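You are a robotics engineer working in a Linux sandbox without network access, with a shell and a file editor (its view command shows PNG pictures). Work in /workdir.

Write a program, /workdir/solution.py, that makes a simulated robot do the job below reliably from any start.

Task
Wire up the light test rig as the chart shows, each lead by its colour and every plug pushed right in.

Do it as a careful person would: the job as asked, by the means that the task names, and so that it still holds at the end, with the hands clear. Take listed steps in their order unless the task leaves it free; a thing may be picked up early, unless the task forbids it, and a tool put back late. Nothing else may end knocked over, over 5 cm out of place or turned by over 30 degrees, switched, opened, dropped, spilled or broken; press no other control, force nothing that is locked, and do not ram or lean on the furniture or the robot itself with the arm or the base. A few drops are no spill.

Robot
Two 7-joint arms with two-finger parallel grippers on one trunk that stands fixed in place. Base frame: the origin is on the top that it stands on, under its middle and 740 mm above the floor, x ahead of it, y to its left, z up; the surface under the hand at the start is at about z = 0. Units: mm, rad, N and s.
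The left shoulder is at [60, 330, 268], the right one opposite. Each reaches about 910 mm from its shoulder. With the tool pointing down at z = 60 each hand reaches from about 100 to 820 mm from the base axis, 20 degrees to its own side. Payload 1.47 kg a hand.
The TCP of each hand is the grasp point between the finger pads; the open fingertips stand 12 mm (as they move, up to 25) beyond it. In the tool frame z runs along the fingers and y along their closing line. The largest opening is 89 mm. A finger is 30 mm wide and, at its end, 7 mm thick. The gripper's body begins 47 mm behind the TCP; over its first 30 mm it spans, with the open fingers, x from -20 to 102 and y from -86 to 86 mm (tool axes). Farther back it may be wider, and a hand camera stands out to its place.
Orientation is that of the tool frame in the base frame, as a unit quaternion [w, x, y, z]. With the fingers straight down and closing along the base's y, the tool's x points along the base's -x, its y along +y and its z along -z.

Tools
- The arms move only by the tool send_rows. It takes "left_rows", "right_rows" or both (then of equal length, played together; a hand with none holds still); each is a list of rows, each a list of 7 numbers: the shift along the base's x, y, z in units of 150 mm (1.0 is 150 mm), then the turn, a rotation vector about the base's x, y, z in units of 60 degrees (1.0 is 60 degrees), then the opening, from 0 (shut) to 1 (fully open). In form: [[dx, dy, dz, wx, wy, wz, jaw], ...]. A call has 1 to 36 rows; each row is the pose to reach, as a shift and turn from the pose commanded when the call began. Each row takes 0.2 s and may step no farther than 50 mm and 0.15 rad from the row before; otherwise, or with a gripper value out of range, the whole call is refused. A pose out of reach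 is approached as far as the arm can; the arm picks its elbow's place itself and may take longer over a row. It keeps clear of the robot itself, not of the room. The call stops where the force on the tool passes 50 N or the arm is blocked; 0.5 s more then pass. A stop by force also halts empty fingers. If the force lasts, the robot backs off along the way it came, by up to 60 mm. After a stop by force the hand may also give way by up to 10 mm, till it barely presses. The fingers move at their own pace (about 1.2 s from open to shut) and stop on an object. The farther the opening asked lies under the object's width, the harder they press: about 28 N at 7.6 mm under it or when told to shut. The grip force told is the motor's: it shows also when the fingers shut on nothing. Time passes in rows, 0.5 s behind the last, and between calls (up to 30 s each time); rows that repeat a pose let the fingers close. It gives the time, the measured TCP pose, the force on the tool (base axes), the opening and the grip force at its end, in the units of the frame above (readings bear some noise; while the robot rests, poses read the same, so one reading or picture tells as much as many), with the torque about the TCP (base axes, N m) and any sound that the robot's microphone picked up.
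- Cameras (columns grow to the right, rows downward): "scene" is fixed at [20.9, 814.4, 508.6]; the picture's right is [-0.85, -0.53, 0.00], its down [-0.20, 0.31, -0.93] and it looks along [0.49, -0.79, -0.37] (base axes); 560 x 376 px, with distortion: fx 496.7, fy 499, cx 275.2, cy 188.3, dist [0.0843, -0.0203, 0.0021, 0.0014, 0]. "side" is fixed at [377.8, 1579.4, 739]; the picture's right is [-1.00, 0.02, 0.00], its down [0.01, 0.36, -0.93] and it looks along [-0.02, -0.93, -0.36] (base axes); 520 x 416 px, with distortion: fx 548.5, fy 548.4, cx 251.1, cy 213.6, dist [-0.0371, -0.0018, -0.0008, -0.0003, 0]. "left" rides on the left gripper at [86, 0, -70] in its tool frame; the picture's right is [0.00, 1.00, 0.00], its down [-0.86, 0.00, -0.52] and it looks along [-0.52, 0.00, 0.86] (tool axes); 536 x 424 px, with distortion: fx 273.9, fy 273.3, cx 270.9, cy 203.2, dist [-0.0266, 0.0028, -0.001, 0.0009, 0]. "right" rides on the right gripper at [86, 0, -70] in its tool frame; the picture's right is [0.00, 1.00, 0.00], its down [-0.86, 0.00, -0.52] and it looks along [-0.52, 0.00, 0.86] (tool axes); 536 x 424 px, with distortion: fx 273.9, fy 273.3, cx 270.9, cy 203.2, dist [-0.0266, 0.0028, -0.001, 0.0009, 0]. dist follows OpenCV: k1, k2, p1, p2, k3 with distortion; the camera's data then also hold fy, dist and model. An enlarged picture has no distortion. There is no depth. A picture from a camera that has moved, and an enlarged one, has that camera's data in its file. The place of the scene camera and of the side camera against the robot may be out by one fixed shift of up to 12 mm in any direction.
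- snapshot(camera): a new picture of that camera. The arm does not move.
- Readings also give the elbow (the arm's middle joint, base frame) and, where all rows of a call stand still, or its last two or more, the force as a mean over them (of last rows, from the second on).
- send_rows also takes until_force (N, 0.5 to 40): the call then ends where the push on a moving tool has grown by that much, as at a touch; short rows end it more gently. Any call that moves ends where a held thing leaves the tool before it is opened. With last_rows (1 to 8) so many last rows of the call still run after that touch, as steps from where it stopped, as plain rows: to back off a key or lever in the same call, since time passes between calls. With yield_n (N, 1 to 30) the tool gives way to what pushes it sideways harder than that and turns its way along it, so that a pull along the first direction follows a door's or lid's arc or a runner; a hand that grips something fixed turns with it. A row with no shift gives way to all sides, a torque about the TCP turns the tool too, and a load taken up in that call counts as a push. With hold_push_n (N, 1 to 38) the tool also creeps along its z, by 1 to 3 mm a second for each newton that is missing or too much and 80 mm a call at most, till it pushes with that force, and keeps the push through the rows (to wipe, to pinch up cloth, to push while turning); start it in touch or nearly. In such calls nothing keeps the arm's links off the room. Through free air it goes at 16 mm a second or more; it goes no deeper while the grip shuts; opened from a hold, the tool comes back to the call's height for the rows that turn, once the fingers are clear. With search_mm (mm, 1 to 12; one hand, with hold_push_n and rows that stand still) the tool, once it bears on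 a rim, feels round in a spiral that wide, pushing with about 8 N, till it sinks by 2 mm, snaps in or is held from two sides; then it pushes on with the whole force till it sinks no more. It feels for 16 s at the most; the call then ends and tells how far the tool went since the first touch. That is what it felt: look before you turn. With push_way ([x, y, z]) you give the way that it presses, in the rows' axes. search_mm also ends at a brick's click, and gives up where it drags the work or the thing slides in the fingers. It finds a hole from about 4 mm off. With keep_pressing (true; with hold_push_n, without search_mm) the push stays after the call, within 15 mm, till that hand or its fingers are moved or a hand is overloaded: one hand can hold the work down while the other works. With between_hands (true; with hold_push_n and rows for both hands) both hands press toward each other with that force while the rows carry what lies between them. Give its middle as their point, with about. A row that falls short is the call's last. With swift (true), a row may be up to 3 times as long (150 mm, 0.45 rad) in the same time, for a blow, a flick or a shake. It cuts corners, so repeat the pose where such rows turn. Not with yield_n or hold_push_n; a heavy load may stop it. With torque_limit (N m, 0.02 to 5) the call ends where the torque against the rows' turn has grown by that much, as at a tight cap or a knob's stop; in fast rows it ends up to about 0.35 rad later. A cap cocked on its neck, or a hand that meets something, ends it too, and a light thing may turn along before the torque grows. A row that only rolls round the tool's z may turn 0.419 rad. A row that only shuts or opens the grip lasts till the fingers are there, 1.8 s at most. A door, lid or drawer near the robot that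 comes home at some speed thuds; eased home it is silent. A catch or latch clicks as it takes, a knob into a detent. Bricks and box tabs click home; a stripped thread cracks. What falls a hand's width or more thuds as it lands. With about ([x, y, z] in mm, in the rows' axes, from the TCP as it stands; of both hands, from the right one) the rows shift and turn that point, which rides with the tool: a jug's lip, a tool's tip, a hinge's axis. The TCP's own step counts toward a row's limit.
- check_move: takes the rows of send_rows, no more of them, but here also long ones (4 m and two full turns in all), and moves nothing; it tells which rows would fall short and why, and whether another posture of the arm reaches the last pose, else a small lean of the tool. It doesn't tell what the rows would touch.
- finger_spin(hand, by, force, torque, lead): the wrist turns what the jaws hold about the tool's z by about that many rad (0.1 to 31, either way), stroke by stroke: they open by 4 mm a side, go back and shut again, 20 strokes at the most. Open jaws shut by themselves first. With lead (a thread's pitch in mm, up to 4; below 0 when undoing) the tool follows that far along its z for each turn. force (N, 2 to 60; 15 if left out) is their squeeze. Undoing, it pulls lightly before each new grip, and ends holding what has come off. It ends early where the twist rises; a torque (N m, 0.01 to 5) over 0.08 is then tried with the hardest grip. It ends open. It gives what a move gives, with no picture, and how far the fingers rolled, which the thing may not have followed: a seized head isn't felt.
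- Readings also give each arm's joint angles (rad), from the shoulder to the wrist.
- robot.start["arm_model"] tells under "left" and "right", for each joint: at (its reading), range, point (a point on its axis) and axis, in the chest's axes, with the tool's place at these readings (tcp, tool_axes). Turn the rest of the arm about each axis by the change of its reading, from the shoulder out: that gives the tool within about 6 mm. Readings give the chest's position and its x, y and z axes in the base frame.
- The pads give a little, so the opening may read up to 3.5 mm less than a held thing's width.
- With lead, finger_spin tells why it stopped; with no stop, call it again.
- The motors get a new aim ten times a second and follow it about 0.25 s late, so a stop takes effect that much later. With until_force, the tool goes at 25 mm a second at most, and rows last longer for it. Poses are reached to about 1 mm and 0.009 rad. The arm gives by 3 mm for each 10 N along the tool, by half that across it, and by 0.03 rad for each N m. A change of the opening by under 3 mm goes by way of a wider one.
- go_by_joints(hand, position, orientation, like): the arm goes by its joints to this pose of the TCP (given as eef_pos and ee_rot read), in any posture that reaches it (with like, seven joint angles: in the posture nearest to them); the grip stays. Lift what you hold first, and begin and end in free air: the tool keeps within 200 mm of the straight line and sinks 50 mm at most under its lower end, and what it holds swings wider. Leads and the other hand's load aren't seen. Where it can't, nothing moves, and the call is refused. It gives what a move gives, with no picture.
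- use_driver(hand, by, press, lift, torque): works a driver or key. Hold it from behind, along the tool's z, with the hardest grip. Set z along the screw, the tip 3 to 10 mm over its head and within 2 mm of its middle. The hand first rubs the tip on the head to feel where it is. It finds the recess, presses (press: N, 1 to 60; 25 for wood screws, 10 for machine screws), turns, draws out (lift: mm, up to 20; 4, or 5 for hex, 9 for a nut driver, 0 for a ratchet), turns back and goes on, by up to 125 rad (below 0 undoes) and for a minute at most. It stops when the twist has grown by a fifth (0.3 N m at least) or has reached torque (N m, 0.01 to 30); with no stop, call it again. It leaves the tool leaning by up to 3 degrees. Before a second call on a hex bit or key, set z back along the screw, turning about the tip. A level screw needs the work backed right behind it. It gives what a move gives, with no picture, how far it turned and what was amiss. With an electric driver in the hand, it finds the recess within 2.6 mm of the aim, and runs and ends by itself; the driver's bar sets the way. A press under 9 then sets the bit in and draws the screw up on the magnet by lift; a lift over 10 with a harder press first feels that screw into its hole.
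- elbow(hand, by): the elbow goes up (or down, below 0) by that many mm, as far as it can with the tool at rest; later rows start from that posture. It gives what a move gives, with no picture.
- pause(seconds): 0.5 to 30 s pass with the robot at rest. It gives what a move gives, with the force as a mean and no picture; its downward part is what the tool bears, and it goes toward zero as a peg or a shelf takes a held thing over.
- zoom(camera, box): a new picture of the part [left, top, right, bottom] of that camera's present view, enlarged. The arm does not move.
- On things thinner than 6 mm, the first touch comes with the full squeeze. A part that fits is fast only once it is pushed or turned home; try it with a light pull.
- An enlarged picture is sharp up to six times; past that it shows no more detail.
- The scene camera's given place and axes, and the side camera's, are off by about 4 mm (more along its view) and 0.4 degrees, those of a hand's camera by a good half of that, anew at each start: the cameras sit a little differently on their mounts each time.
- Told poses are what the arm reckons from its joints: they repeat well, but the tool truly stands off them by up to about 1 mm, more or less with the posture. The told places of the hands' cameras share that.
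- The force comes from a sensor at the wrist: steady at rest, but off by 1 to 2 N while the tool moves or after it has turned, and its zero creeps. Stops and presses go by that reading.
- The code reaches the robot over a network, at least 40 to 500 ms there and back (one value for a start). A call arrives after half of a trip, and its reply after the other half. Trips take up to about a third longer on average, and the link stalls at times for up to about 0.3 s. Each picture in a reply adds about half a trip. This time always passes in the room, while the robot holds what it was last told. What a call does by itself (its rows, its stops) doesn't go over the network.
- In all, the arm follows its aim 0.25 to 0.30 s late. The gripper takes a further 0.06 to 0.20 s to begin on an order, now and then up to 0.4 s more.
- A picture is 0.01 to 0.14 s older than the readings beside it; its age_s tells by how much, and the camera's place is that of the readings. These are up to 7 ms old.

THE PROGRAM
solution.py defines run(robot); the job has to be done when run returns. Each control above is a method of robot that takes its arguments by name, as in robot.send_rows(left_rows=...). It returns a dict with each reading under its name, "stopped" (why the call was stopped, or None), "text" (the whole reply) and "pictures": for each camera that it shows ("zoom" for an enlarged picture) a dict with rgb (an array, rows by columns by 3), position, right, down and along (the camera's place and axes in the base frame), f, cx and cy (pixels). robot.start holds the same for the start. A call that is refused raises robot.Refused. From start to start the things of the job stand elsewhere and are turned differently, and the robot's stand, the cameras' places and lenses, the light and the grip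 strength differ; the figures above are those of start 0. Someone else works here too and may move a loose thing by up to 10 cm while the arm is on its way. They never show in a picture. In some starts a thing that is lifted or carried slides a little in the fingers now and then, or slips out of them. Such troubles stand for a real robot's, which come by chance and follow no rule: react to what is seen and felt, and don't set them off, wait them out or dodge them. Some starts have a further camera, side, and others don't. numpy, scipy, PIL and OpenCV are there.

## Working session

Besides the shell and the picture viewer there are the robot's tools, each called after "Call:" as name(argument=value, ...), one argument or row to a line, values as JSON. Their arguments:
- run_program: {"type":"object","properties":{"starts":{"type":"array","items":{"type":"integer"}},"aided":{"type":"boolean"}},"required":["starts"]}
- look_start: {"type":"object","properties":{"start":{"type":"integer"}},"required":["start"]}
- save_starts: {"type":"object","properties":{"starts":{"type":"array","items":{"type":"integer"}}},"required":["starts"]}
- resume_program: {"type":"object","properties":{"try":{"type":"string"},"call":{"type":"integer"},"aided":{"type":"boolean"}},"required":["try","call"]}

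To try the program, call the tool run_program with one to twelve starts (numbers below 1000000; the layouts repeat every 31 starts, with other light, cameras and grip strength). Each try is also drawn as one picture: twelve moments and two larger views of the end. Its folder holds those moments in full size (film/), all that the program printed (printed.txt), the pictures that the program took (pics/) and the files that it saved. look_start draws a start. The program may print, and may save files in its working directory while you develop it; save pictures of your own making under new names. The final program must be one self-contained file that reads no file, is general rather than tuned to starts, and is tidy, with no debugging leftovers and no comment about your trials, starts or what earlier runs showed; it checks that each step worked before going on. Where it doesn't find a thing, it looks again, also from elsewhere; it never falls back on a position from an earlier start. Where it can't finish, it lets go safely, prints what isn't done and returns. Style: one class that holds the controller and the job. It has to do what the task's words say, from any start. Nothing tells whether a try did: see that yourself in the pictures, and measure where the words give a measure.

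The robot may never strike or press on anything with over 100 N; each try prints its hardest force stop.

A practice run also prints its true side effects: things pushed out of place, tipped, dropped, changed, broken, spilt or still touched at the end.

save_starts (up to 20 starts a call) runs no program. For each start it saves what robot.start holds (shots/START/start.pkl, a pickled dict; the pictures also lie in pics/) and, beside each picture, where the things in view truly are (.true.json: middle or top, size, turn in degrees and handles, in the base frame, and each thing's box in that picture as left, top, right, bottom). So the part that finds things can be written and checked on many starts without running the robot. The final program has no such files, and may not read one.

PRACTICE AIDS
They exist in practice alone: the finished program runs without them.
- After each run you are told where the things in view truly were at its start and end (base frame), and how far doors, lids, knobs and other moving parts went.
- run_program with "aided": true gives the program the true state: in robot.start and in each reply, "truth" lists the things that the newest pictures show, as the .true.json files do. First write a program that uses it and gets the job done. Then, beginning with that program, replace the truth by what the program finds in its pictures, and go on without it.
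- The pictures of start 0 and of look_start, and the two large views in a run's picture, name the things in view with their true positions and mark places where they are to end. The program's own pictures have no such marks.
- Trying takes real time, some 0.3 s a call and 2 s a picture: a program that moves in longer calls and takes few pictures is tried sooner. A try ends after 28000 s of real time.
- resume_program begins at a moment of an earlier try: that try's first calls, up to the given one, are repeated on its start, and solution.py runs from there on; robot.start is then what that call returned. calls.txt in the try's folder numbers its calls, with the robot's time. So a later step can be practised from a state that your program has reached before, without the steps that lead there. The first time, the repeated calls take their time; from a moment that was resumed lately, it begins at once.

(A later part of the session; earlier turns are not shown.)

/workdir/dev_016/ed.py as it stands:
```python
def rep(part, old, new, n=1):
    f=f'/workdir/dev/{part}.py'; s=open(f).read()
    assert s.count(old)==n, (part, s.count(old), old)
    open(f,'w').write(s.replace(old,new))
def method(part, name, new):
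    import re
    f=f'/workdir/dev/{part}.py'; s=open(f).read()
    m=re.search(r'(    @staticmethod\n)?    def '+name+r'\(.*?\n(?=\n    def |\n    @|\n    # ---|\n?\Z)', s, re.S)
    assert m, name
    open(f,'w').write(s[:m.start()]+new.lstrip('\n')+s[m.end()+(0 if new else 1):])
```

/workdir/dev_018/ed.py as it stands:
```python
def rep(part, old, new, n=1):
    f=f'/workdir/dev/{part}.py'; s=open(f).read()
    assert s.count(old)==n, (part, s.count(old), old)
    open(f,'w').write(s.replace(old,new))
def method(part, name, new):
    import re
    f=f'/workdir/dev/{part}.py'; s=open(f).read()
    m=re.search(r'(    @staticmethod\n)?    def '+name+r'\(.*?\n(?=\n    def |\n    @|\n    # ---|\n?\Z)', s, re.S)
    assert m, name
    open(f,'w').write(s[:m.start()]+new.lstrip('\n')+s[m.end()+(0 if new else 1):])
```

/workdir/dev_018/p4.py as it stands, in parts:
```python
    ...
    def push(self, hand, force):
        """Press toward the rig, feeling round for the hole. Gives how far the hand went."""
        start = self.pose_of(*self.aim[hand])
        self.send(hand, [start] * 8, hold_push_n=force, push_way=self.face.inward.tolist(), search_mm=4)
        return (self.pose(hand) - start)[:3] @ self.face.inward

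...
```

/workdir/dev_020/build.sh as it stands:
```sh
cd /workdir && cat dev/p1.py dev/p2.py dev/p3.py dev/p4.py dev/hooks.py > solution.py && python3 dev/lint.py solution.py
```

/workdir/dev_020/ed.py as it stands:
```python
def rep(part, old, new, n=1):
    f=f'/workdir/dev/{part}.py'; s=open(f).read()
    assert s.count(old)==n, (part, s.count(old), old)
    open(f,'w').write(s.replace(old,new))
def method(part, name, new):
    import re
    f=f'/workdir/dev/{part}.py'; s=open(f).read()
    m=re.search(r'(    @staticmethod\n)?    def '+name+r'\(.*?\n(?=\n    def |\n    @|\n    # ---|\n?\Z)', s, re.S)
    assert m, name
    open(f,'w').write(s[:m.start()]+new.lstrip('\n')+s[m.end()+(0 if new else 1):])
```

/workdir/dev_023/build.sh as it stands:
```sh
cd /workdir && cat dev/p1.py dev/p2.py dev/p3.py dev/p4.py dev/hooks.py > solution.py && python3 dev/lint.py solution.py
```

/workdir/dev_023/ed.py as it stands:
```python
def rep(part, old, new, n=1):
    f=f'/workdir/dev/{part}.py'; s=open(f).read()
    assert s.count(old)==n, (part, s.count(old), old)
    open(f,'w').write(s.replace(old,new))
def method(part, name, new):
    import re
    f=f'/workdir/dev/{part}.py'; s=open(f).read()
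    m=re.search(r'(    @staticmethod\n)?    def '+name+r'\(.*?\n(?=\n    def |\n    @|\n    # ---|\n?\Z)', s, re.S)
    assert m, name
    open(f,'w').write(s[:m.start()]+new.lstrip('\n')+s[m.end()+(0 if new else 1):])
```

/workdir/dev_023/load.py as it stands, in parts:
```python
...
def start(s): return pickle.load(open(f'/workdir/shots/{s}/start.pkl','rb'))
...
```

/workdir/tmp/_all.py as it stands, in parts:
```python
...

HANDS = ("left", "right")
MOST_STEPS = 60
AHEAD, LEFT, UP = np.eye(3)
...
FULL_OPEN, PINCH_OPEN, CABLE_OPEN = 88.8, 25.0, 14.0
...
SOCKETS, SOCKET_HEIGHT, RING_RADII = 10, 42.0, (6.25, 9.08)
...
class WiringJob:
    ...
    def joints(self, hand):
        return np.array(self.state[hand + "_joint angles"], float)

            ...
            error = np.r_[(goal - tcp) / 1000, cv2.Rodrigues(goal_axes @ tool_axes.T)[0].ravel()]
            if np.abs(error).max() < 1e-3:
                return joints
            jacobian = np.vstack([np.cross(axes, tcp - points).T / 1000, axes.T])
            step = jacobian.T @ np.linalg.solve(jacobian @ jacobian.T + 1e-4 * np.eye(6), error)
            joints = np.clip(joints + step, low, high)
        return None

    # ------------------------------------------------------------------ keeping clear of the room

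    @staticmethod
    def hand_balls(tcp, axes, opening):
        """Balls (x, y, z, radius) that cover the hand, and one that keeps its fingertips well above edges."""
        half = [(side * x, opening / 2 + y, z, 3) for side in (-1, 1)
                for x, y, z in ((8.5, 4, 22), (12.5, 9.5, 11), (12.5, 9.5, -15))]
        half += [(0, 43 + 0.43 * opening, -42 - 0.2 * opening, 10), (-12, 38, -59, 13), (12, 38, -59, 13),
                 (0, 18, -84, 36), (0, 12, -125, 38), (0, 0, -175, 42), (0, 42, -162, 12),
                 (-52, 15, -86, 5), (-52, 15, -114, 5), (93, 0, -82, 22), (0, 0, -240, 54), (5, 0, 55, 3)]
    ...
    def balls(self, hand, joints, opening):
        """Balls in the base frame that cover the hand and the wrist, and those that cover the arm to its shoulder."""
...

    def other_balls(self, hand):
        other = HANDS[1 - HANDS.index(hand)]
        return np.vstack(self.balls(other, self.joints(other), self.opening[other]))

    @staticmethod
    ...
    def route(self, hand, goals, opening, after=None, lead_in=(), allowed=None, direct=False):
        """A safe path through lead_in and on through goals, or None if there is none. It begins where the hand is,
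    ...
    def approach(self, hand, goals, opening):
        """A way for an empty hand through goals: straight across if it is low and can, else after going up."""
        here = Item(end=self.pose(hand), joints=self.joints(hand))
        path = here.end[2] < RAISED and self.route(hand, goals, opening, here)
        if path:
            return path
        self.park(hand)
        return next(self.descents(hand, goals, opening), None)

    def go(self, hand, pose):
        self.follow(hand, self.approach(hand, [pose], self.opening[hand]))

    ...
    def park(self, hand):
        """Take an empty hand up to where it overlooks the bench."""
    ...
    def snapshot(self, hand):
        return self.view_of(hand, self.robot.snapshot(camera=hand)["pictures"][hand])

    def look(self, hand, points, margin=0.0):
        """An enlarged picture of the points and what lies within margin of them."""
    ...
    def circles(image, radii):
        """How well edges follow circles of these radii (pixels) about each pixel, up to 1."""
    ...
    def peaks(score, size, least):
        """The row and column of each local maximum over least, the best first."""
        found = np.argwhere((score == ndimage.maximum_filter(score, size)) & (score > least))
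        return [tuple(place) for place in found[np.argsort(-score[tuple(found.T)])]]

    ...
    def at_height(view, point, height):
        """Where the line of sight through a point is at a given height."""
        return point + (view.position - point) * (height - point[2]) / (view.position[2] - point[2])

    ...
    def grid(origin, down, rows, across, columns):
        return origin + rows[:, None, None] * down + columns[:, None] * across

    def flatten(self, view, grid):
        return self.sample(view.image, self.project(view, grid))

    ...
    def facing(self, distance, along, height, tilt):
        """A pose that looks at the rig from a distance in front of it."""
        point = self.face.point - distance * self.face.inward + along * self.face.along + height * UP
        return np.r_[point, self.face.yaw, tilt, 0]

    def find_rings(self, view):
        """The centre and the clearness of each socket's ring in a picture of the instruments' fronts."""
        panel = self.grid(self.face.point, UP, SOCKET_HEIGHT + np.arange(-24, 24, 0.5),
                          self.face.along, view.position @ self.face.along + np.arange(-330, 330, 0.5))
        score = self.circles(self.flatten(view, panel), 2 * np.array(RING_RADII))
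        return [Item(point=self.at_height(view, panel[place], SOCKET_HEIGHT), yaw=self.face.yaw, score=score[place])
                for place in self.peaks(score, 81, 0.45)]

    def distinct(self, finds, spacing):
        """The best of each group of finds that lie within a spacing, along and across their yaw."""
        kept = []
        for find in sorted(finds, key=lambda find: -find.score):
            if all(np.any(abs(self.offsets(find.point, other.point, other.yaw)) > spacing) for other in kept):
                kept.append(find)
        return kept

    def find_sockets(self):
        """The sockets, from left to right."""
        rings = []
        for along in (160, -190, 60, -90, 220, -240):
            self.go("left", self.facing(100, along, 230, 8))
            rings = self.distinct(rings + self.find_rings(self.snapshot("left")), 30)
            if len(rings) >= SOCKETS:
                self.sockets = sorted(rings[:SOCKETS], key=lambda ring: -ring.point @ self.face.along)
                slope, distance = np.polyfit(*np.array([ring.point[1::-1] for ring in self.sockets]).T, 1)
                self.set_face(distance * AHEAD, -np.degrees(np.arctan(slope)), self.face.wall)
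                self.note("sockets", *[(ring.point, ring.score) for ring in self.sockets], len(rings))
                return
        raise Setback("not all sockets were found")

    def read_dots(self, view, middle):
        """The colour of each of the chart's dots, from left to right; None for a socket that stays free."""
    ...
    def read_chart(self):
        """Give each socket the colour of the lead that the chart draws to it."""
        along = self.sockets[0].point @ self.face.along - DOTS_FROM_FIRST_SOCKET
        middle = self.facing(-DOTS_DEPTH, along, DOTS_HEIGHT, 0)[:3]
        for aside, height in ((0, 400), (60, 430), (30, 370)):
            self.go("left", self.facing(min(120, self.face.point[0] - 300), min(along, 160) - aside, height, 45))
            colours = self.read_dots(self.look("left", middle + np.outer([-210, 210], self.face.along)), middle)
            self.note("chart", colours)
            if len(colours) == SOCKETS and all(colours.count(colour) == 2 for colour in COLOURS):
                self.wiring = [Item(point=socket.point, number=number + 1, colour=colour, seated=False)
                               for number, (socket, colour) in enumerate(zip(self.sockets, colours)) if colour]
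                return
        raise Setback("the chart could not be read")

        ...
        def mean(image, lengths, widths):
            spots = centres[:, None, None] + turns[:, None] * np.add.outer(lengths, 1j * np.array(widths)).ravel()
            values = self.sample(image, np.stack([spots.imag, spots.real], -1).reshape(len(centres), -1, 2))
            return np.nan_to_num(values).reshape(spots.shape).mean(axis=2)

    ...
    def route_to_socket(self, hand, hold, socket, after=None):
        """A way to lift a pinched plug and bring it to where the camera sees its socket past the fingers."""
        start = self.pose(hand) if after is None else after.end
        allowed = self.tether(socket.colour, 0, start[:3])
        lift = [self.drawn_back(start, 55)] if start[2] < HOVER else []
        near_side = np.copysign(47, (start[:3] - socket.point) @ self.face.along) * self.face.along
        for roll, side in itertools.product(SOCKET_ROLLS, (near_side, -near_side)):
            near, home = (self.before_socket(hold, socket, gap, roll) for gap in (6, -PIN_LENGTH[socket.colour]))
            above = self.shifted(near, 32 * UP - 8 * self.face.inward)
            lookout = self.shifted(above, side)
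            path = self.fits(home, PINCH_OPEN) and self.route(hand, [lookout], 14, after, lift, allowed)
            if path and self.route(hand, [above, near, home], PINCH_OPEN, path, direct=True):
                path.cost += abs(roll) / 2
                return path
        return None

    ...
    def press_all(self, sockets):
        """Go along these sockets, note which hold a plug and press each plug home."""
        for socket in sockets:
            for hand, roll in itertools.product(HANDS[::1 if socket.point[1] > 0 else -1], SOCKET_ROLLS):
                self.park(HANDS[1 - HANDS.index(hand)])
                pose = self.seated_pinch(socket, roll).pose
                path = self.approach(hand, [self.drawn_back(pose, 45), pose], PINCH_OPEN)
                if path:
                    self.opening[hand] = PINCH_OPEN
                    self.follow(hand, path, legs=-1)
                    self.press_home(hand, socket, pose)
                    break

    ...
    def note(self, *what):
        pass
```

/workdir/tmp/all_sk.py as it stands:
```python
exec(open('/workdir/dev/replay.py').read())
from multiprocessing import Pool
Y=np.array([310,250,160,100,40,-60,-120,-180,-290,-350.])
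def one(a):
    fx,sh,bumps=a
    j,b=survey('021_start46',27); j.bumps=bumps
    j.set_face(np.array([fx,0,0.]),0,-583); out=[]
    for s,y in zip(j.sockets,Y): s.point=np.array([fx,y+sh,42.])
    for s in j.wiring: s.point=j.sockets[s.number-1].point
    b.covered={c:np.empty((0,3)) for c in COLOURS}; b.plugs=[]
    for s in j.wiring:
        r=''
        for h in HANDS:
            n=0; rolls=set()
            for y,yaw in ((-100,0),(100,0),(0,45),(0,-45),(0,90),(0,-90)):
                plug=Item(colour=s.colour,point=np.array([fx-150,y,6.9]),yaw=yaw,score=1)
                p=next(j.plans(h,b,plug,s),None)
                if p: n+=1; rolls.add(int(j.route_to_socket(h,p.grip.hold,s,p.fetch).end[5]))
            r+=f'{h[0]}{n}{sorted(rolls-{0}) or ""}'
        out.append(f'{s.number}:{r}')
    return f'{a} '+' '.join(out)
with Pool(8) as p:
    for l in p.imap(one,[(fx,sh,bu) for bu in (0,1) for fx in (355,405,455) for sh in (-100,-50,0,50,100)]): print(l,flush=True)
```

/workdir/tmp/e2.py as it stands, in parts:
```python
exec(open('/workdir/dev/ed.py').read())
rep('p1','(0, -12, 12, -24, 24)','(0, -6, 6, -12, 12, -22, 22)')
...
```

```bash
cd /workdir && cat > tmp/e3.py <<'EOF'
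exec(open('/workdir/dev/ed.py').read())
rep('p4','''            if path and self.route(hand, [above, near, home], PINCH_OPEN, path, direct=True):
''','''            push = path and self.route(hand, [above, near, home], PINCH_OPEN, path, direct=True)
            if push and self.steadiness(push.joints) > (0.4 if after is None else 0.47):
''')
rep('p1','''    # ------------------------------------------------------------------ keeping clear of the room
''','''    @staticmethod
    def steadiness(joints):
        """How far a posture is from the shoulder's singularity, near which the hand tips over in a push."""
        return np.hypot(np.sin(joints[1]), np.cos(joints[2]))

    # ------------------------------------------------------------------ keeping clear of the room
''')
method('p3','find_rings','''
    def find_rings(self, hand, along):
        """The centre and the clearness of each socket's ring on a stretch of the instruments' fronts."""
        panel = self.grid(self.face.point, UP, SOCKET_HEIGHT + np.arange(-24, 24, 0.5),
                          self.face.along, along + np.arange(-110, 110, 0.5))
        view = self.look(hand, panel[::5, ::5].reshape(-1, 3))
        score = self.circles(cv2.GaussianBlur(self.flatten(view, panel), (0, 0), 0.8), 2 * np.array(RING_RADII))
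        self.note("rings", *[(panel[place][1:], score[place]) for place in self.peaks(score, 81, 0.2)])
        return [Item(point=self.at_height(view, panel[place], SOCKET_HEIGHT), yaw=self.face.yaw, score=score[place])
                for place in self.peaks(score, 81, 0.4)]
''')
rep('p3','''        for along in (160, -190, 60, -90, 220, -240):
            self.go("left", self.facing(100, along, 230, 8))
            rings = self.distinct(rings + self.find_rings(self.snapshot("left")), 30)
''','''        for hand, along in (("left", 160), ("left", -190), ("right", -130), ("right", 210)):
            self.go(hand, self.facing(100, along, 230, 8))
            for aside in (-180, 0, 180):
                rings = self.distinct(rings + self.find_rings(hand, along + aside), 30)
''')
rep('p1','''        """A way for an empty hand through goals: straight across if it is low and can, else after going up."""
''','''        """A way for an empty hand through goals: straight across if it is low and can, else after going up."""
        self.park(OTHER[hand])
''')
rep('p4','''                self.park(HANDS[1 - HANDS.index(hand)])
''','')
method('p1','other_balls','''
    def other_balls(self, hand):
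        return np.vstack(self.balls(OTHER[hand], self.joints(OTHER[hand]), self.opening[OTHER[hand]]))
''')
rep('p1','HANDS = ("left", "right")\n','HANDS, OTHER = ("left", "right"), {"left": "right", "right": "left"}\n')
rep('p3','''        for aside, height in ((0, 400), (60, 430), (30, 370)):
            self.go("left", self.facing(min(120, self.face.point[0] - 300), min(along, 160) - aside, height, 45))
            colours = self.read_dots(self.look("left", middle + np.outer([-210, 210], self.face.along)), middle)
''','''        for hand, (aside, height) in itertools.product(HANDS, ((0, 400), (60, 430), (30, 370))):
            self.go(hand, self.facing(min(120, self.face.point[0] - 300), min(along, 160) - aside, height, 45))
            colours = self.read_dots(self.look(hand, middle + np.outer([-210, 210], self.face.along)), middle)
''')
EOF
python3 tmp/e3.py && sh dev/build.sh; ls shots | sort -n | tr '\n' ' '
cat > tmp/q.py <<'EOF'
import pickle,glob,os,numpy as np,cv2,sys
rows=[]
for d in glob.glob('/workdir/shots/*'):
    s=int(os.path.basename(d)); st=pickle.load(open(d+'/start.pkl','rb'))
    for h in ('left','right'):
        im=st['pictures'][h]['rgb'].astype(np.float32); g=im.mean(2)
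        def grad(sig):
            b=cv2.GaussianBlur(g,(0,0),sig); return np.hypot(*np.gradient(b))
        a,b=grad(0.7),grad(2.5); m=b>np.percentile(b,99); sharp=np.percentile(a[m]/b[m],80)
        L=np.log(im+4); t=L[...,[0,2]]-L[...,1:2]; bench=np.linalg.norm(t-[-0.45,-0.06],axis=2)<0.25
        bench=cv2.erode(cv2.medianBlur(bench.astype(np.uint8),5),np.ones((7,7)))>0
        noise=np.median(abs(L[...,1]-cv2.GaussianBlur(L[...,1],(0,0),1.5))[bench])*1.48
        rows.append((s,h,sharp,noise,np.median(im[...,1][bench]),*np.median(t[bench],axis=0)))
A=np.array([r[2:] for r in rows]); print(len(rows),np.percentile(A,[0,5,50,95,100],axis=0).round(3))
for k,(name,sg) in enumerate((('sharp',1),('noise',-1),('level',1),('red',1),('blue',1))):
    o=np.argsort(sg*A[:,k]); print(name,[(rows[i][0],rows[i][1][0],round(float(A[i,k]),3)) for i in o[:7]], '...' ,[(rows[i][0],rows[i][1][0],round(float(A[i,k]),3)) for i in o[-4:]] if k>1 else '')
print([r for r in rows if r[0]==64])
EOF
```

```text
0 1 2 3 4 5 6 7 8 9 10 11 12 13 14 15 31 32 33 34 35 36 37 38 39 40 41 42 43 44 45 46 62 63 64 65 124 125 126 127 128 129 130 131 132 133 134 135 136 137 138 139 155 156 157 158 
```

Call:
save_starts(
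  starts=[64,159,160,161,162,163,164,165,166,167,168,169,170,186,187,188,189,190,191,192],
)

```text
shots/64: start.pkl, pics/000_scene.true.json, pics/000_right.true.json, pics/000_left.true.json, pics/000_side.true.json
shots/159: start.pkl, pics/000_scene.true.json, pics/000_right.true.json, pics/000_left.true.json, pics/000_side.true.json
shots/160: start.pkl, pics/000_scene.true.json, pics/000_right.true.json, pics/000_left.true.json, pics/000_side.true.json
shots/161: start.pkl, pics/000_scene.true.json, pics/000_right.true.json, pics/000_left.true.json, pics/000_side.true.json
shots/162: start.pkl, pics/000_scene.true.json, pics/000_right.true.json, pics/000_left.true.json, pics/000_side.true.json
shots/163: start.pkl, pics/000_scene.true.json, pics/000_right.true.json, pics/000_left.true.json, pics/000_side.true.json
shots/164: start.pkl, pics/000_scene.true.json, pics/000_right.true.json, pics/000_left.true.json, pics/000_side.true.json
shots/165: start.pkl, pics/000_scene.true.json, pics/000_right.true.json, pics/000_left.true.json, pics/000_side.true.json
shots/166: start.pkl, pics/000_scene.true.json, pics/000_right.true.json, pics/000_left.true.json, pics/000_side.true.json
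shots/167: start.pkl, pics/000_scene.true.json, pics/000_right.true.json, pics/000_left.true.json, pics/000_side.true.json
shots/168: start.pkl, pics/000_scene.true.json, pics/000_right.true.json, pics/000_left.true.json, pics/000_side.true.json
shots/169: start.pkl, pics/000_scene.true.json, pics/000_right.true.json, pics/000_left.true.json, pics/000_side.true.json
shots/170: start.pkl, pics/000_scene.true.json, pics/000_right.true.json, pics/000_left.true.json, pics/000_side.true.json
shots/186: start.pkl, pics/000_scene.true.json, pics/000_right.true.json, pics/000_left.true.json, pics/000_side.true.json
shots/187: start.pkl, pics/000_scene.true.json, pics/000_right.true.json, pics/000_left.true.json, pics/000_side.true.json
shots/188: start.pkl, pics/000_scene.true.json, pics/000_right.true.json, pics/000_left.true.json, pics/000_side.true.json
shots/189: start.pkl, pics/000_scene.true.json, pics/000_right.true.json, pics/000_left.true.json, pics/000_side.true.json
shots/190: start.pkl, pics/000_scene.true.json, pics/000_right.true.json, pics/000_left.true.json, pics/000_side.true.json
shots/191: start.pkl, pics/000_scene.true.json, pics/000_right.true.json, pics/000_left.true.json, pics/000_side.true.json
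shots/192: start.pkl, pics/000_scene.true.json, pics/000_right.true.json, pics/000_left.true.json, pics/000_side.true.json
```

Call:
save_starts(
  starts=[193,194,195,196,197,198,199,200,201,217,218,219,220,221,222,223,224,225,226,227],
)

```text
shots/193: start.pkl, pics/000_scene.true.json, pics/000_right.true.json, pics/000_left.true.json, pics/000_side.true.json
shots/194: start.pkl, pics/000_scene.true.json, pics/000_right.true.json, pics/000_left.true.json, pics/000_side.true.json
shots/195: start.pkl, pics/000_scene.true.json, pics/000_right.true.json, pics/000_left.true.json, pics/000_side.true.json
shots/196: start.pkl, pics/000_scene.true.json, pics/000_right.true.json, pics/000_left.true.json, pics/000_side.true.json
shots/197: start.pkl, pics/000_scene.true.json, pics/000_right.true.json, pics/000_left.true.json, pics/000_side.true.json
shots/198: start.pkl, pics/000_scene.true.json, pics/000_right.true.json, pics/000_left.true.json, pics/000_side.true.json
shots/199: start.pkl, pics/000_scene.true.json, pics/000_right.true.json, pics/000_left.true.json, pics/000_side.true.json
shots/200: start.pkl, pics/000_scene.true.json, pics/000_right.true.json, pics/000_left.true.json, pics/000_side.true.json
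shots/201: start.pkl, pics/000_scene.true.json, pics/000_right.true.json, pics/000_left.true.json, pics/000_side.true.json
shots/217: start.pkl, pics/000_scene.true.json, pics/000_right.true.json, pics/000_left.true.json, pics/000_side.true.json
shots/218: start.pkl, pics/000_scene.true.json, pics/000_right.true.json, pics/000_left.true.json, pics/000_side.true.json
shots/219: start.pkl, pics/000_scene.true.json, pics/000_right.true.json, pics/000_left.true.json, pics/000_side.true.json
shots/220: start.pkl, pics/000_scene.true.json, pics/000_right.true.json, pics/000_left.true.json, pics/000_side.true.json
shots/221: start.pkl, pics/000_scene.true.json, pics/000_right.true.json, pics/000_left.true.json, pics/000_side.true.json
shots/222: start.pkl, pics/000_scene.true.json, pics/000_right.true.json, pics/000_left.true.json, pics/000_side.true.json
shots/223: start.pkl, pics/000_scene.true.json, pics/000_right.true.json, pics/000_left.true.json, pics/000_side.true.json
shots/224: start.pkl, pics/000_scene.true.json, pics/000_right.true.json, pics/000_left.true.json, pics/000_side.true.json
shots/225: start.pkl, pics/000_scene.true.json, pics/000_right.true.json, pics/000_left.true.json, pics/000_side.true.json
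shots/226: start.pkl, pics/000_scene.true.json, pics/000_right.true.json, pics/000_left.true.json, pics/000_side.true.json
shots/227: start.pkl, pics/000_scene.true.json, pics/000_right.true.json, pics/000_left.true.json, pics/000_side.true.json
```

```bash
cd /workdir && python3 tmp/q.py | sed 's/np.float[0-9]*//g'
```

```text
190 [[ 1.9330e+00  7.0000e-03  6.6000e+01 -5.9700e-01 -1.2200e-01]
 [ 2.0210e+00  8.0000e-03  7.7900e+01 -5.2500e-01 -9.5000e-02]
 [ 2.3720e+00  1.3000e-02  9.4000e+01 -4.7900e-01 -5.4000e-02]
 [ 2.6870e+00  2.3000e-02  1.1155e+02 -4.1700e-01 -1.2000e-02]
 [ 2.7580e+00  2.7000e-02  1.4000e+02 -3.6500e-01  1.0000e-02]]
sharp [(133, 'r', 1.933), (5, 'r', 1.963), (198, 'r', 1.965), (200, 'l', 1.987), (217, 'l', 1.99), (126, 'l', 1.997), (195, 'l', 2.004)] ... 
noise [(125, 'r', 0.027), (34, 'l', 0.024), (1, 'r', 0.024), (33, 'r', 0.024), (160, 'r', 0.024), (222, 'l', 0.024), (43, 'r', 0.024)] ... 
level [(4, 'l', 66.0), (138, 'l', 67.0), (160, 'r', 69.0), (190, 'r', 70.0), (222, 'r', 73.0), (42, 'r', 75.0), (41, 'r', 75.0)] ... [(131, 'l', 113.0), (11, 'l', 113.0), (223, 'l', 119.0), (62, 'l', 140.0)]
red [(134, 'r', -0.597), (1, 'l', -0.576), (193, 'r', -0.563), (13, 'r', -0.549), (4, 'l', -0.547), (132, 'r', -0.547), (32, 'l', -0.542)] ... [(156, 'l', -0.395), (35, 'r', -0.387), (193, 'l', -0.375), (160, 'r', -0.365)]
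blue [(35, 'r', -0.122), (158, 'l', -0.116), (160, 'r', -0.114), (186, 'r', -0.105), (168, 'r', -0.101), (127, 'l', -0.098), (63, 'r', -0.097)] ... [(46, 'r', 0.0), (193, 'r', 0.0), (40, 'l', 0.009), (134, 'r', 0.01)]
[(64, 'left', (2.020403), (0.022393523), (94.0), (-0.51082563), (-0.023810863)), (64, 'right', (2.013975), (0.00704237), (101.0), (-0.47692394), (-0.010256767))]
```

```bash
cd /workdir && sed -i 's/for bu in (0,1)/for bu in (0,)/; s/Pool(8)/Pool(2)/' tmp/all_sk.py && time OMP_NUM_THREADS=1 OPENBLAS_NUM_THREADS=1 timeout 570 python3 tmp/all_sk.py | sed 's/ [3-6]:[^ ]*//g'
```

```text
(355, -100, 0) 1:l6[-12]r5 8:l5[-6]r6[-12, -6] 9:l5[-24, -12]r6[-12, -6, 18] 10:l0r2[-18, -12]
(355, -50, 0) 1:l6[-6]r5 8:l5r6[-6, 12] 9:l5r6[-18, -12, -6, 6] 10:l5[-18]r5[-12, -6, 18]
(355, 0, 0) 1:l6[-24]r5 8:l5r6[18] 9:l5r6[-12, -6, 6] 10:l5[-6]r6[-18, -12, -6, 6]
(355, 50, 0) 1:l6[-12]r5[6] 8:l5r6[18] 9:l5r6[-6, 6] 10:l5r6[-6, 6]
(355, 100, 0) 1:l6[-6, 6]r5[18] 8:l5r6[24] 9:l5r6[12] 10:l5r6[-6, 6]
(405, -100, 0) 1:l6[-24]r5 8:l5r6[18] 9:l5[-24, -18]r6[-18, -6, 6] 10:l0r6[-24, -18, -12]
(405, -50, 0) 1:l6[-24]r5 8:l5r6[24] 9:l5[-6]r6[-6, 12] 10:l5[-18]r6[-12, -6, 6]
(405, 0, 0) 1:l6[-18]r5 8:l5r6[12] 9:l5r6[18] 10:l5[-12]r6[-6, 12]
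(405, 50, 0) 1:l6[-12, 6]r5[12] 8:l5r6[18] 9:l5r6[24] 10:l5r6[18]
(405, 100, 0) 1:l6[-6, 6, 12]r5[24] 8:l5r6[24] 9:l5r6[24] 10:l5r6[24]
(455, -100, 0) 1:l6[-18]r5 8:l5r6[18] 9:l5[-24]r6[-12, 6] 10:l0r6[-18]
(455, -50, 0) 1:l6[-18]r5 8:l5r6[18] 9:l5[-12]r6[-6, 12] 10:l5[-24]r6[-12, 6]
(455, 0, 0) 1:l6[-12, 6]r5[6] 8:l5r6[24] 9:l5r6[-6, 18] 10:l5[-12]r6[-6, 12]
(455, 50, 0) 1:l6[-6, 6]r5[18] 8:l5r6[24] 9:l5r6[18] 10:l5[-6]r6[-6, 12]
(455, 100, 0) 1:l6[-6, 12]r0 8:l5r6[24] 9:l5r6[24] 10:l5r6[18]
real	7m18.830s
user	13m37.612s
sys	0m0.705s
```

Call:
run_program(
  starts=[64,133,198,200,217,126,125,160,222,138,134,193],
  aided=true,
)

```text
start 64: the program ran to its end; ended at 520 s after 266 calls; force stops 0; side effects: none; picture: runs/027_start64/film.png
truly, at the start (base frame, mm): red lead middle [168.0, -135.0, 3.0]; red plug middle [134.0, -34.0, 7.0], turned -172.0 degrees; red plug middle [174.0, -28.0, 7.0], turned 8.0 degrees; yellow lead middle [353.0, 198.0, 3.0]; yellow plug middle [327.0, 94.0, 7.0], turned -4.0 degrees; yellow plug middle [367.0, 92.0, 7.0], turned -174.0 degrees; blue lead middle [351.0, -186.0, 3.0]; blue plug middle [369.0, -78.0, 7.0], turned 162.0 degrees; blue plug middle [406.0, -92.0, 7.0], turned -20.0 degrees; black lead middle [237.0, 49.0, 2.0]; black plug middle [212.0, -117.0, 7.0], turned -2.0 degrees; black plug middle [252.0, -119.0, 7.0], turned -2.0 degrees; cartridge fuse middle [373.0, 404.0, 19.0], turned -90.0 degrees; cartridge fuse middle [328.0, 404.0, 19.0], turned -90.0 degrees; red link plug middle [275.0, 408.0, 26.0], turned -90.0 degrees; red link plug middle [225.0, 408.0, 26.0], turned -90.0 degrees
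truly, at the end (base frame, mm): red lead middle [344.0, 189.0, 24.0]; red plug middle [441.0, 260.0, 42.0], turned -129.0 degrees; red plug middle [441.0, 110.0, 42.0], turned 94.0 degrees; yellow lead middle [345.0, -30.0, 23.0]; yellow plug middle [441.0, -110.0, 42.0], turned 60.0 degrees; yellow plug middle [441.0, 50.0, 42.0], turned 87.0 degrees; blue lead middle [342.0, -279.0, 26.0]; blue plug middle [443.0, -340.0, 42.0], turned -91.0 degrees; blue plug middle [443.0, -230.0, 42.0], turned -91.0 degrees; black lead middle [316.0, -206.0, 17.0]; black plug middle [443.0, -400.0, 42.0], turned 101.0 degrees; black plug middle [443.0, -10.0, 42.0], turned 94.0 degrees

start 133: the program ran to its end; ended at 789 s after 392 calls; force stops 0; side effects: none; picture: runs/027_start133/film.png
truly, at the start (base frame, mm): red lead middle [222.0, -44.0, 3.0]; red plug middle [154.0, 39.0, 7.0], turned -151.0 degrees; red plug middle [189.0, 58.0, 7.0], turned 29.0 degrees; yellow lead middle [416.0, 122.0, 3.0]; yellow plug middle [380.0, 22.0, 7.0], turned -9.0 degrees; yellow plug middle [419.0, 16.0, 7.0], turned -179.0 degrees; blue lead middle [316.0, -143.0, 3.0]; blue plug middle [271.0, -44.0, 7.0], turned -165.0 degrees; blue plug middle [309.0, -34.0, 7.0], turned 13.0 degrees; black lead middle [338.0, 216.0, 2.0]; black plug middle [283.0, 57.0, 7.0], turned -12.0 degrees; black plug middle [322.0, 49.0, 7.0], turned -13.0 degrees; cartridge fuse middle [373.0, 504.0, 19.0], turned -90.0 degrees; cartridge fuse middle [328.0, 504.0, 19.0], turned -90.0 degrees; red link plug middle [275.0, 508.0, 26.0], turned -90.0 degrees
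truly, at the end (base frame, mm): red lead middle [343.0, 285.0, 23.0]; red plug middle [441.0, 360.0, 42.0], turned -87.0 degrees; red plug middle [441.0, 210.0, 42.0], turned 86.0 degrees; yellow lead middle [346.0, 71.0, 25.0]; yellow plug middle [441.0, 150.0, 42.0], turned 90.0 degrees; yellow plug middle [441.0, -10.0, 42.0], turned 90.0 degrees; blue lead middle [340.0, -185.0, 22.0]; blue plug middle [443.0, -130.0, 42.0], turned -89.0 degrees; blue plug middle [443.0, -240.0, 42.0], turned -85.0 degrees; black lead middle [319.0, -109.0, 19.0]; black plug middle [443.0, -300.0, 42.0], turned 129.0 degrees; black plug middle [443.0, 90.0, 42.0], turned -93.0 degrees
Setback: something is in the fingers' way beside the yellow lead.
Setback: something is in the fingers' way beside the black lead.
Setback: something is in the fingers' way beside the black lead.
Setback: the arm fell short.

start 198: the program ran to its end; ended at 620 s after 327 calls; force stops 0; side effects: none; picture: runs/027_start198/film.png
truly, at the start (base frame, mm): red lead middle [327.0, -111.0, 3.0]; red plug middle [302.0, -7.0, 7.0], turned 2.0 degrees; red plug middle [342.0, -5.0, 7.0], turned 3.0 degrees; yellow lead middle [341.0, 198.0, 3.0]; yellow plug middle [388.0, 102.0, 7.0], turned 37.0 degrees; yellow plug middle [420.0, 126.0, 7.0], turned -133.0 degrees; blue lead middle [421.0, -227.0, 3.0]; blue plug middle [400.0, -123.0, 7.0], turned -172.0 degrees; blue plug middle [440.0, -118.0, 7.0], turned 8.0 degrees; black lead middle [247.0, 273.0, 2.0]; black plug middle [182.0, 117.0, 7.0], turned -16.0 degrees; black plug middle [220.0, 106.0, 7.0], turned -16.0 degrees; cartridge fuse middle [373.0, 454.0, 19.0], turned -90.0 degrees; cartridge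 fuse middle [328.0, 454.0, 19.0], turned -90.0 degrees; red link plug middle [275.0, 458.0, 26.0], turned -90.0 degrees; red link plug middle [225.0, 458.0, 26.0], turned -90.0 degrees
truly, at the end (base frame, mm): red lead middle [343.0, 236.0, 24.0]; red plug middle [441.0, 310.0, 42.0], turned -103.0 degrees; red plug middle [440.0, 160.0, 43.0], turned 109.0 degrees; yellow lead middle [359.0, 22.0, 23.0]; yellow plug middle [441.0, 100.0, 43.0], turned 66.0 degrees; yellow plug middle [441.0, -60.0, 42.0], turned 89.0 degrees; blue lead middle [341.0, -237.0, 23.0]; blue plug middle [443.0, -180.0, 42.0], turned -91.0 degrees; blue plug middle [443.0, -290.0, 42.0], turned 88.0 degrees; black lead middle [320.0, -150.0, 15.0]; black plug middle [443.0, -350.0, 42.0], turned 91.0 degrees; black plug middle [443.0, 40.0, 42.0], turned 80.0 degrees

start 200: the program ran to its end; ended at 532 s after 305 calls; force stops 0; side effects: none; picture: runs/027_start200/film.png
truly, at the start (base frame, mm): red lead middle [126.0, -55.0, 3.0]; red plug middle [168.0, 44.0, 7.0], turned -35.0 degrees; red plug middle [201.0, 21.0, 7.0], turned -34.0 degrees; yellow lead middle [367.0, 236.0, 3.0]; yellow plug middle [360.0, 131.0, 7.0], turned 6.0 degrees; yellow plug middle [400.0, 133.0, 7.0], turned -179.0 degrees; blue lead middle [422.0, -135.0, 3.0]; blue plug middle [397.0, -37.0, 7.0], turned -159.0 degrees; blue plug middle [434.0, -23.0, 7.0], turned 21.0 degrees; black lead middle [340.0, 331.0, 3.0]; black plug middle [247.0, 188.0, 7.0], turned -27.0 degrees; black plug middle [283.0, 176.0, 7.0], turned 162.0 degrees; cartridge fuse middle [374.0, 554.0, 19.0], turned -90.0 degrees; cartridge fuse middle [329.0, 554.0, 19.0], turned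 -90.0 degrees; red link plug middle [275.0, 558.0, 26.0], turned -90.0 degrees; red link plug middle [225.0, 558.0, 26.0], turned -90.0 degrees
truly, at the end (base frame, mm): red lead middle [345.0, 334.0, 23.0]; red plug middle [441.0, 410.0, 42.0], turned -89.0 degrees; red plug middle [441.0, 260.0, 42.0], turned -111.0 degrees; yellow lead middle [354.0, 110.0, 25.0]; yellow plug middle [441.0, 200.0, 42.0], turned -86.0 degrees; yellow plug middle [441.0, 40.0, 42.0], turned 86.0 degrees; blue lead middle [346.0, -139.0, 33.0]; blue plug middle [443.0, -190.0, 42.0], turned 87.0 degrees; blue plug middle [443.0, -80.0, 42.0], turned 90.0 degrees; black lead middle [313.0, -55.0, 15.0]; black plug middle [443.0, -250.0, 42.0], turned 89.0 degrees; black plug middle [443.0, 140.0, 42.0], turned 91.0 degrees

start 217: the program ran to its end; ended at 581 s after 285 calls; force stops 0; side effects: none; picture: runs/027_start217/film.png
truly, at the start (base frame, mm): red lead middle [250.0, -282.0, 3.0]; red plug middle [225.0, -178.0, 7.0], turned 2.0 degrees; red plug middle [265.0, -175.0, 7.0], turned 3.0 degrees; yellow lead middle [316.0, 85.0, 3.0]; yellow plug middle [315.0, -22.0, 7.0], turned 10.0 degrees; yellow plug middle [354.0, -15.0, 7.0], turned -160.0 degrees; blue lead middle [378.0, -256.0, 3.0]; blue plug middle [363.0, -148.0, 7.0], turned 179.0 degrees; blue plug middle [403.0, -150.0, 7.0], turned -3.0 degrees; black lead middle [188.0, 113.0, 2.0]; black plug middle [229.0, -50.0, 7.0], turned 21.0 degrees; black plug middle [266.0, -36.0, 7.0], turned 21.0 degrees; cartridge fuse middle [373.0, 454.0, 19.0], turned -90.0 degrees; red link plug middle [275.0, 458.0, 26.0], turned -90.0 degrees; cartridge fuse middle [328.0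, 454.0, 19.0], turned -90.0 degrees; red link plug middle [225.0, 458.0, 26.0], turned -90.0 degrees
truly, at the end (base frame, mm): red lead middle [344.0, 241.0, 24.0]; red plug middle [441.0, 310.0, 42.0], turned -97.0 degrees; red plug middle [441.0, 160.0, 42.0], turned 90.0 degrees; yellow lead middle [345.0, 21.0, 23.0]; yellow plug middle [441.0, -60.0, 42.0], turned -89.0 degrees; yellow plug middle [441.0, 100.0, 42.0], turned -84.0 degrees; blue lead middle [349.0, -235.0, 22.0]; blue plug middle [443.0, -290.0, 42.0], turned -96.0 degrees; blue plug middle [443.0, -180.0, 42.0], turned 91.0 degrees; black lead middle [315.0, -156.0, 18.0]; black plug middle [443.0, -350.0, 42.0], turned 90.0 degrees; black plug middle [443.0, 40.0, 42.0], turned 87.0 degrees

start 126: the program ran to its end; ended at 426 s after 246 calls; force stops 0; side effects: none; picture: runs/027_start126/film.png
truly, at the start (base frame, mm): red lead middle [168.0, -135.0, 3.0]; red plug middle [134.0, -34.0, 7.0], turned -172.0 degrees; red plug middle [174.0, -28.0, 7.0], turned 8.0 degrees; yellow lead middle [353.0, 198.0, 3.0]; yellow plug middle [327.0, 94.0, 7.0], turned -4.0 degrees; yellow plug middle [367.0, 92.0, 7.0], turned -174.0 degrees; blue lead middle [351.0, -186.0, 3.0]; blue plug middle [369.0, -78.0, 7.0], turned 162.0 degrees; blue plug middle [406.0, -92.0, 7.0], turned -20.0 degrees; black lead middle [237.0, 49.0, 2.0]; black plug middle [212.0, -117.0, 7.0], turned -2.0 degrees; black plug middle [252.0, -119.0, 7.0], turned -2.0 degrees; cartridge fuse middle [373.0, 404.0, 19.0], turned -90.0 degrees; cartridge fuse middle [328.0, 404.0, 19.0], turned -90.0 degrees; red link plug middle [275.0, 408.0, 26.0], turned -90.0 degrees; red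 link plug middle [225.0, 408.0, 26.0], turned -90.0 degrees
truly, at the end (base frame, mm): red lead middle [343.0, 187.0, 24.0]; red plug middle [441.0, 260.0, 42.0], turned 97.0 degrees; red plug middle [441.0, 110.0, 42.0], turned 94.0 degrees; yellow lead middle [345.0, -30.0, 23.0]; yellow plug middle [441.0, -110.0, 42.0], turned -23.0 degrees; yellow plug middle [441.0, 50.0, 43.0], turned 85.0 degrees; blue lead middle [370.0, -261.0, 26.0]; blue plug middle [443.0, -340.0, 42.0], turned -89.0 degrees; blue plug middle [443.0, -230.0, 42.0], turned -95.0 degrees; black lead middle [316.0, -205.0, 17.0]; black plug middle [443.0, -400.0, 42.0], turned 159.0 degrees; black plug middle [443.0, -10.0, 42.0], turned 74.0 degrees

start 125: the program ran to its end; ended at 1451 s after 800 calls; force stops 0; side effects: none; picture: runs/027_start125/film.png
truly, at the start (base frame, mm): red lead middle [191.0, -207.0, 3.0]; red plug middle [210.0, -102.0, 7.0], turned -22.0 degrees; red plug middle [248.0, -116.0, 7.0], turned -21.0 degrees; yellow lead middle [413.0, 216.0, 3.0]; yellow plug middle [359.0, 126.0, 7.0], turned -25.0 degrees; yellow plug middle [395.0, 109.0, 7.0], turned -24.0 degrees; blue lead middle [301.0, -199.0, 3.0]; blue plug middle [345.0, -99.0, 7.0], turned 147.0 degrees; blue plug middle [378.0, -122.0, 7.0], turned -35.0 degrees; black lead middle [275.0, 208.0, 2.0]; black plug middle [306.0, 42.0, 7.0], turned 17.0 degrees; black plug middle [344.0, 54.0, 7.0], turned 17.0 degrees
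truly, at the end (base frame, mm): red lead middle [343.0, 237.0, 21.0]; red plug middle [441.0, 310.0, 42.0], turned 0.0 degrees; red plug middle [441.0, 160.0, 42.0], turned 88.0 degrees; yellow lead middle [349.0, 31.0, 29.0]; yellow plug middle [441.0, 100.0, 42.0], turned -90.0 degrees; yellow plug middle [441.0, -60.0, 42.0], turned -90.0 degrees; blue lead middle [340.0, -235.0, 22.0]; blue plug middle [443.0, -180.0, 42.0], turned -89.0 degrees; blue plug middle [443.0, -290.0, 42.0], turned 79.0 degrees; black lead middle [321.0, -152.0, 25.0]; black plug middle [443.0, -350.0, 42.0], turned -81.0 degrees; black plug middle [443.0, 40.0, 42.0], turned 89.0 degrees
Setback: the arm fell short.
Setback: something is in the fingers' way beside the black plug.
Setback: something is in the fingers' way beside the black plug.
Setback: something is in the fingers' way beside the black plug.
Setback: something is in the fingers' way beside the black plug.
Setback: the black plug is not where it was seen.
Setback: the black plug is not where it was seen.
Setback: something is in the fingers' way beside the black lead.
Setback: something is in the fingers' way beside the black lead.
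Setback: something is in the fingers' way beside the black lead.
Setback: the fingers did not close on the black plug alone.
Setback: something is in the fingers' way beside the black lead.
Setback: something is in the fingers' way beside the black lead.

start 160: the program ran to its end; ended at 465 s after 255 calls; force stops 0; side effects: none; picture: runs/027_start160/film.png
truly, at the start (base frame, mm): red lead middle [193.0, -145.0, 3.0]; red plug middle [137.0, -53.0, 7.0], turned 20.0 degrees; red plug middle [175.0, -39.0, 7.0], turned 21.0 degrees; yellow lead middle [282.0, 194.0, 3.0]; yellow plug middle [263.0, 89.0, 7.0], turned 0.0 degrees; yellow plug middle [303.0, 89.0, 7.0], turned -170.0 degrees; blue lead middle [307.0, -106.0, 3.0]; blue plug middle [255.0, -14.0, 7.0], turned -153.0 degrees; blue plug middle [291.0, 4.0, 7.0], turned 27.0 degrees; black lead middle [211.0, 283.0, 2.0]; black plug middle [124.0, 139.0, 7.0], turned -25.0 degrees; black plug middle [160.0, 123.0, 7.0], turned -25.0 degrees; cartridge fuse middle [273.0, 504.0, 19.0], turned -90.0 degrees; cartridge fuse middle [228.0, 504.0, 19.0], turned -90.0 degrees; cartridge fuse middle [273.0, 576.0, 19.0], turned -90.0 degrees; cartridge fuse middle [228.0, 576.0, 19.0], turned -90.0 degrees
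truly, at the end (base frame, mm): red lead middle [243.0, 286.0, 23.0]; red plug middle [341.0, 360.0, 42.0], turned 105.0 degrees; red plug middle [341.0, 210.0, 42.0], turned 92.0 degrees; yellow lead middle [248.0, 64.0, 27.0]; yellow plug middle [341.0, 150.0, 42.0], turned 74.0 degrees; yellow plug middle [341.0, -10.0, 42.0], turned 90.0 degrees; blue lead middle [249.0, -186.0, 24.0]; blue plug middle [343.0, -240.0, 42.0], turned 80.0 degrees; blue plug middle [343.0, -130.0, 42.0], turned 89.0 degrees; black lead middle [215.0, -110.0, 16.0]; black plug middle [343.0, -300.0, 42.0], turned 92.0 degrees; black plug middle [343.0, 90.0, 42.0], turned 83.0 degrees

start 222: the program ran to its end; ended at 474 s after 255 calls; force stops 0; side effects: none; picture: runs/027_start222/film.png
truly, at the start (base frame, mm): red lead middle [193.0, -145.0, 3.0]; red plug middle [137.0, -54.0, 7.0], turned 20.0 degrees; red plug middle [175.0, -39.0, 7.0], turned 21.0 degrees; yellow lead middle [282.0, 194.0, 3.0]; yellow plug middle [263.0, 89.0, 7.0], turned 0.0 degrees; yellow plug middle [303.0, 89.0, 7.0], turned -170.0 degrees; blue lead middle [307.0, -106.0, 3.0]; blue plug middle [255.0, -14.0, 7.0], turned -153.0 degrees; blue plug middle [291.0, 4.0, 7.0], turned 27.0 degrees; black lead middle [211.0, 283.0, 2.0]; black plug middle [124.0, 139.0, 7.0], turned -25.0 degrees; black plug middle [160.0, 123.0, 7.0], turned -25.0 degrees; cartridge fuse middle [274.0, 504.0, 19.0], turned -90.0 degrees; cartridge fuse middle [229.0, 504.0, 19.0], turned -90.0 degrees; cartridge fuse middle [274.0, 576.0, 19.0], turned -90.0 degrees; red link plug middle [175.0, 508.0, 26.0], turned -90.0 degrees
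truly, at the end (base frame, mm): red lead middle [243.0, 287.0, 24.0]; red plug middle [341.0, 360.0, 42.0], turned -103.0 degrees; red plug middle [341.0, 210.0, 42.0], turned 96.0 degrees; yellow lead middle [259.0, 71.0, 23.0]; yellow plug middle [341.0, 150.0, 42.0], turned -76.0 degrees; yellow plug middle [341.0, -10.0, 42.0], turned 85.0 degrees; blue lead middle [250.0, -189.0, 21.0]; blue plug middle [343.0, -240.0, 42.0], turned -94.0 degrees; blue plug middle [343.0, -130.0, 42.0], turned -94.0 degrees; black lead middle [216.0, -104.0, 17.0]; black plug middle [343.0, -300.0, 42.0], turned 89.0 degrees; black plug middle [343.0, 90.0, 42.0], turned 88.0 degrees

start 138: the program ran to its end; ended at 627 s after 282 calls; force stops 0; side effects: none; picture: runs/027_start138/film.png
truly, at the start (base frame, mm): red lead middle [126.0, -55.0, 3.0]; red plug middle [168.0, 44.0, 7.0], turned -35.0 degrees; red plug middle [201.0, 21.0, 7.0], turned -34.0 degrees; yellow lead middle [367.0, 236.0, 3.0]; yellow plug middle [360.0, 131.0, 7.0], turned 6.0 degrees; yellow plug middle [400.0, 133.0, 7.0], turned -179.0 degrees; blue lead middle [422.0, -135.0, 3.0]; blue plug middle [397.0, -37.0, 7.0], turned -159.0 degrees; blue plug middle [434.0, -23.0, 7.0], turned 21.0 degrees; black lead middle [340.0, 331.0, 3.0]; black plug middle [247.0, 188.0, 7.0], turned -27.0 degrees; black plug middle [283.0, 176.0, 7.0], turned 162.0 degrees; cartridge fuse middle [374.0, 554.0, 19.0], turned -90.0 degrees; cartridge fuse middle [329.0, 554.0, 19.0], turned -90.0 degrees; red link plug middle [275.0, 558.0, 26.0], turned -90.0 degrees; cartridge fuse middle [374.0, 626.0, 19.0], turned -90.0 degrees
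truly, at the end (base frame, mm): red lead middle [355.0, 338.0, 23.0]; red plug middle [441.0, 410.0, 42.0], turned 83.0 degrees; red plug middle [441.0, 260.0, 43.0], turned 91.0 degrees; yellow lead middle [352.0, 118.0, 28.0]; yellow plug middle [441.0, 200.0, 42.0], turned 83.0 degrees; yellow plug middle [441.0, 40.0, 42.0], turned 89.0 degrees; blue lead middle [350.0, -142.0, 21.0]; blue plug middle [443.0, -190.0, 42.0], turned 88.0 degrees; blue plug middle [443.0, -80.0, 42.0], turned -90.0 degrees; black lead middle [316.0, -54.0, 17.0]; black plug middle [443.0, -250.0, 42.0], turned 93.0 degrees; black plug middle [443.0, 140.0, 42.0], turned 91.0 degrees

start 134: the program ran to its end; ended at 460 s after 258 calls; force stops 0; side effects: none; picture: runs/027_start134/film.png
truly, at the start (base frame, mm): red lead middle [247.0, -267.0, 3.0]; red plug middle [259.0, -160.0, 7.0], turned -18.0 degrees; red plug middle [297.0, -172.0, 7.0], turned -17.0 degrees; yellow lead middle [344.0, 78.0, 3.0]; yellow plug middle [374.0, -25.0, 7.0], turned 27.0 degrees; yellow plug middle [410.0, -7.0, 7.0], turned 24.0 degrees; blue lead middle [307.0, -155.0, 3.0]; blue plug middle [275.0, -56.0, 7.0], turned 148.0 degrees; blue plug middle [309.0, -77.0, 7.0], turned -31.0 degrees; black lead middle [286.0, 194.0, 2.0]; black plug middle [231.0, 35.0, 7.0], turned -12.0 degrees; black plug middle [270.0, 27.0, 7.0], turned -13.0 degrees; red link plug middle [275.0, 458.0, 26.0], turned -90.0 degrees; cartridge fuse middle [374.0, 454.0, 19.0], turned -90.0 degrees; cartridge fuse middle [329.0, 454.0, 19.0], turned -90.0 degrees; red link plug middle [225.0, 458.0, 26.0], turned -90.0 degrees
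truly, at the end (base frame, mm): red lead middle [343.0, 236.0, 24.0]; red plug middle [441.0, 310.0, 42.0], turned 96.0 degrees; red plug middle [441.0, 160.0, 42.0], turned 94.0 degrees; yellow lead middle [349.0, 15.0, 27.0]; yellow plug middle [441.0, 100.0, 42.0], turned 69.0 degrees; yellow plug middle [441.0, -60.0, 42.0], turned 90.0 degrees; blue lead middle [351.0, -263.0, 22.0]; blue plug middle [443.0, -180.0, 42.0], turned 94.0 degrees; blue plug middle [443.0, -290.0, 42.0], turned -115.0 degrees; black lead middle [316.0, -155.0, 17.0]; black plug middle [443.0, -350.0, 42.0], turned 98.0 degrees; black plug middle [443.0, 40.0, 42.0], turned -85.0 degrees

start 193: the program ran to its end; ended at 720 s after 395 calls; force stops 0; side effects: none; picture: runs/027_start193/film.png
truly, at the start (base frame, mm): red lead middle [181.0, -155.0, 3.0]; red plug middle [175.0, -48.0, 7.0], turned -8.0 degrees; red plug middle [215.0, -54.0, 7.0], turned -8.0 degrees; yellow lead middle [418.0, 285.0, 3.0]; yellow plug middle [382.0, 190.0, 7.0], turned -20.0 degrees; yellow plug middle [420.0, 176.0, 7.0], turned -10.0 degrees; blue lead middle [417.0, -199.0, 3.0]; blue plug middle [378.0, -100.0, 7.0], turned -163.0 degrees; blue plug middle [416.0, -88.0, 7.0], turned 17.0 degrees; black lead middle [310.0, 146.0, 2.0]; black plug middle [315.0, -22.0, 7.0], turned 8.0 degrees; black plug middle [354.0, -17.0, 7.0], turned 8.0 degrees; cartridge fuse middle [374.0, 454.0, 19.0], turned -90.0 degrees; cartridge fuse middle [329.0, 454.0, 19.0], turned -90.0 degrees; red link plug middle [275.0, 458.0, 26.0], turned -90.0 degrees
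truly, at the end (base frame, mm): red lead middle [343.0, 235.0, 22.0]; red plug middle [441.0, 310.0, 42.0], turned -50.0 degrees; red plug middle [441.0, 160.0, 42.0], turned 88.0 degrees; yellow lead middle [356.0, 5.0, 25.0]; yellow plug middle [441.0, 100.0, 42.0], turned 117.0 degrees; yellow plug middle [441.0, -60.0, 42.0], turned -91.0 degrees; blue lead middle [350.0, -236.0, 22.0]; blue plug middle [443.0, -290.0, 42.0], turned -89.0 degrees; blue plug middle [443.0, -180.0, 42.0], turned 89.0 degrees; black lead middle [314.0, -157.0, 21.0]; black plug middle [443.0, -350.0, 42.0], turned 92.0 degrees; black plug middle [443.0, 40.0, 42.0], turned 91.0 degrees
Setback: something is in the fingers' way beside the black plug.
Setback: something is in the fingers' way beside the black plug.
```

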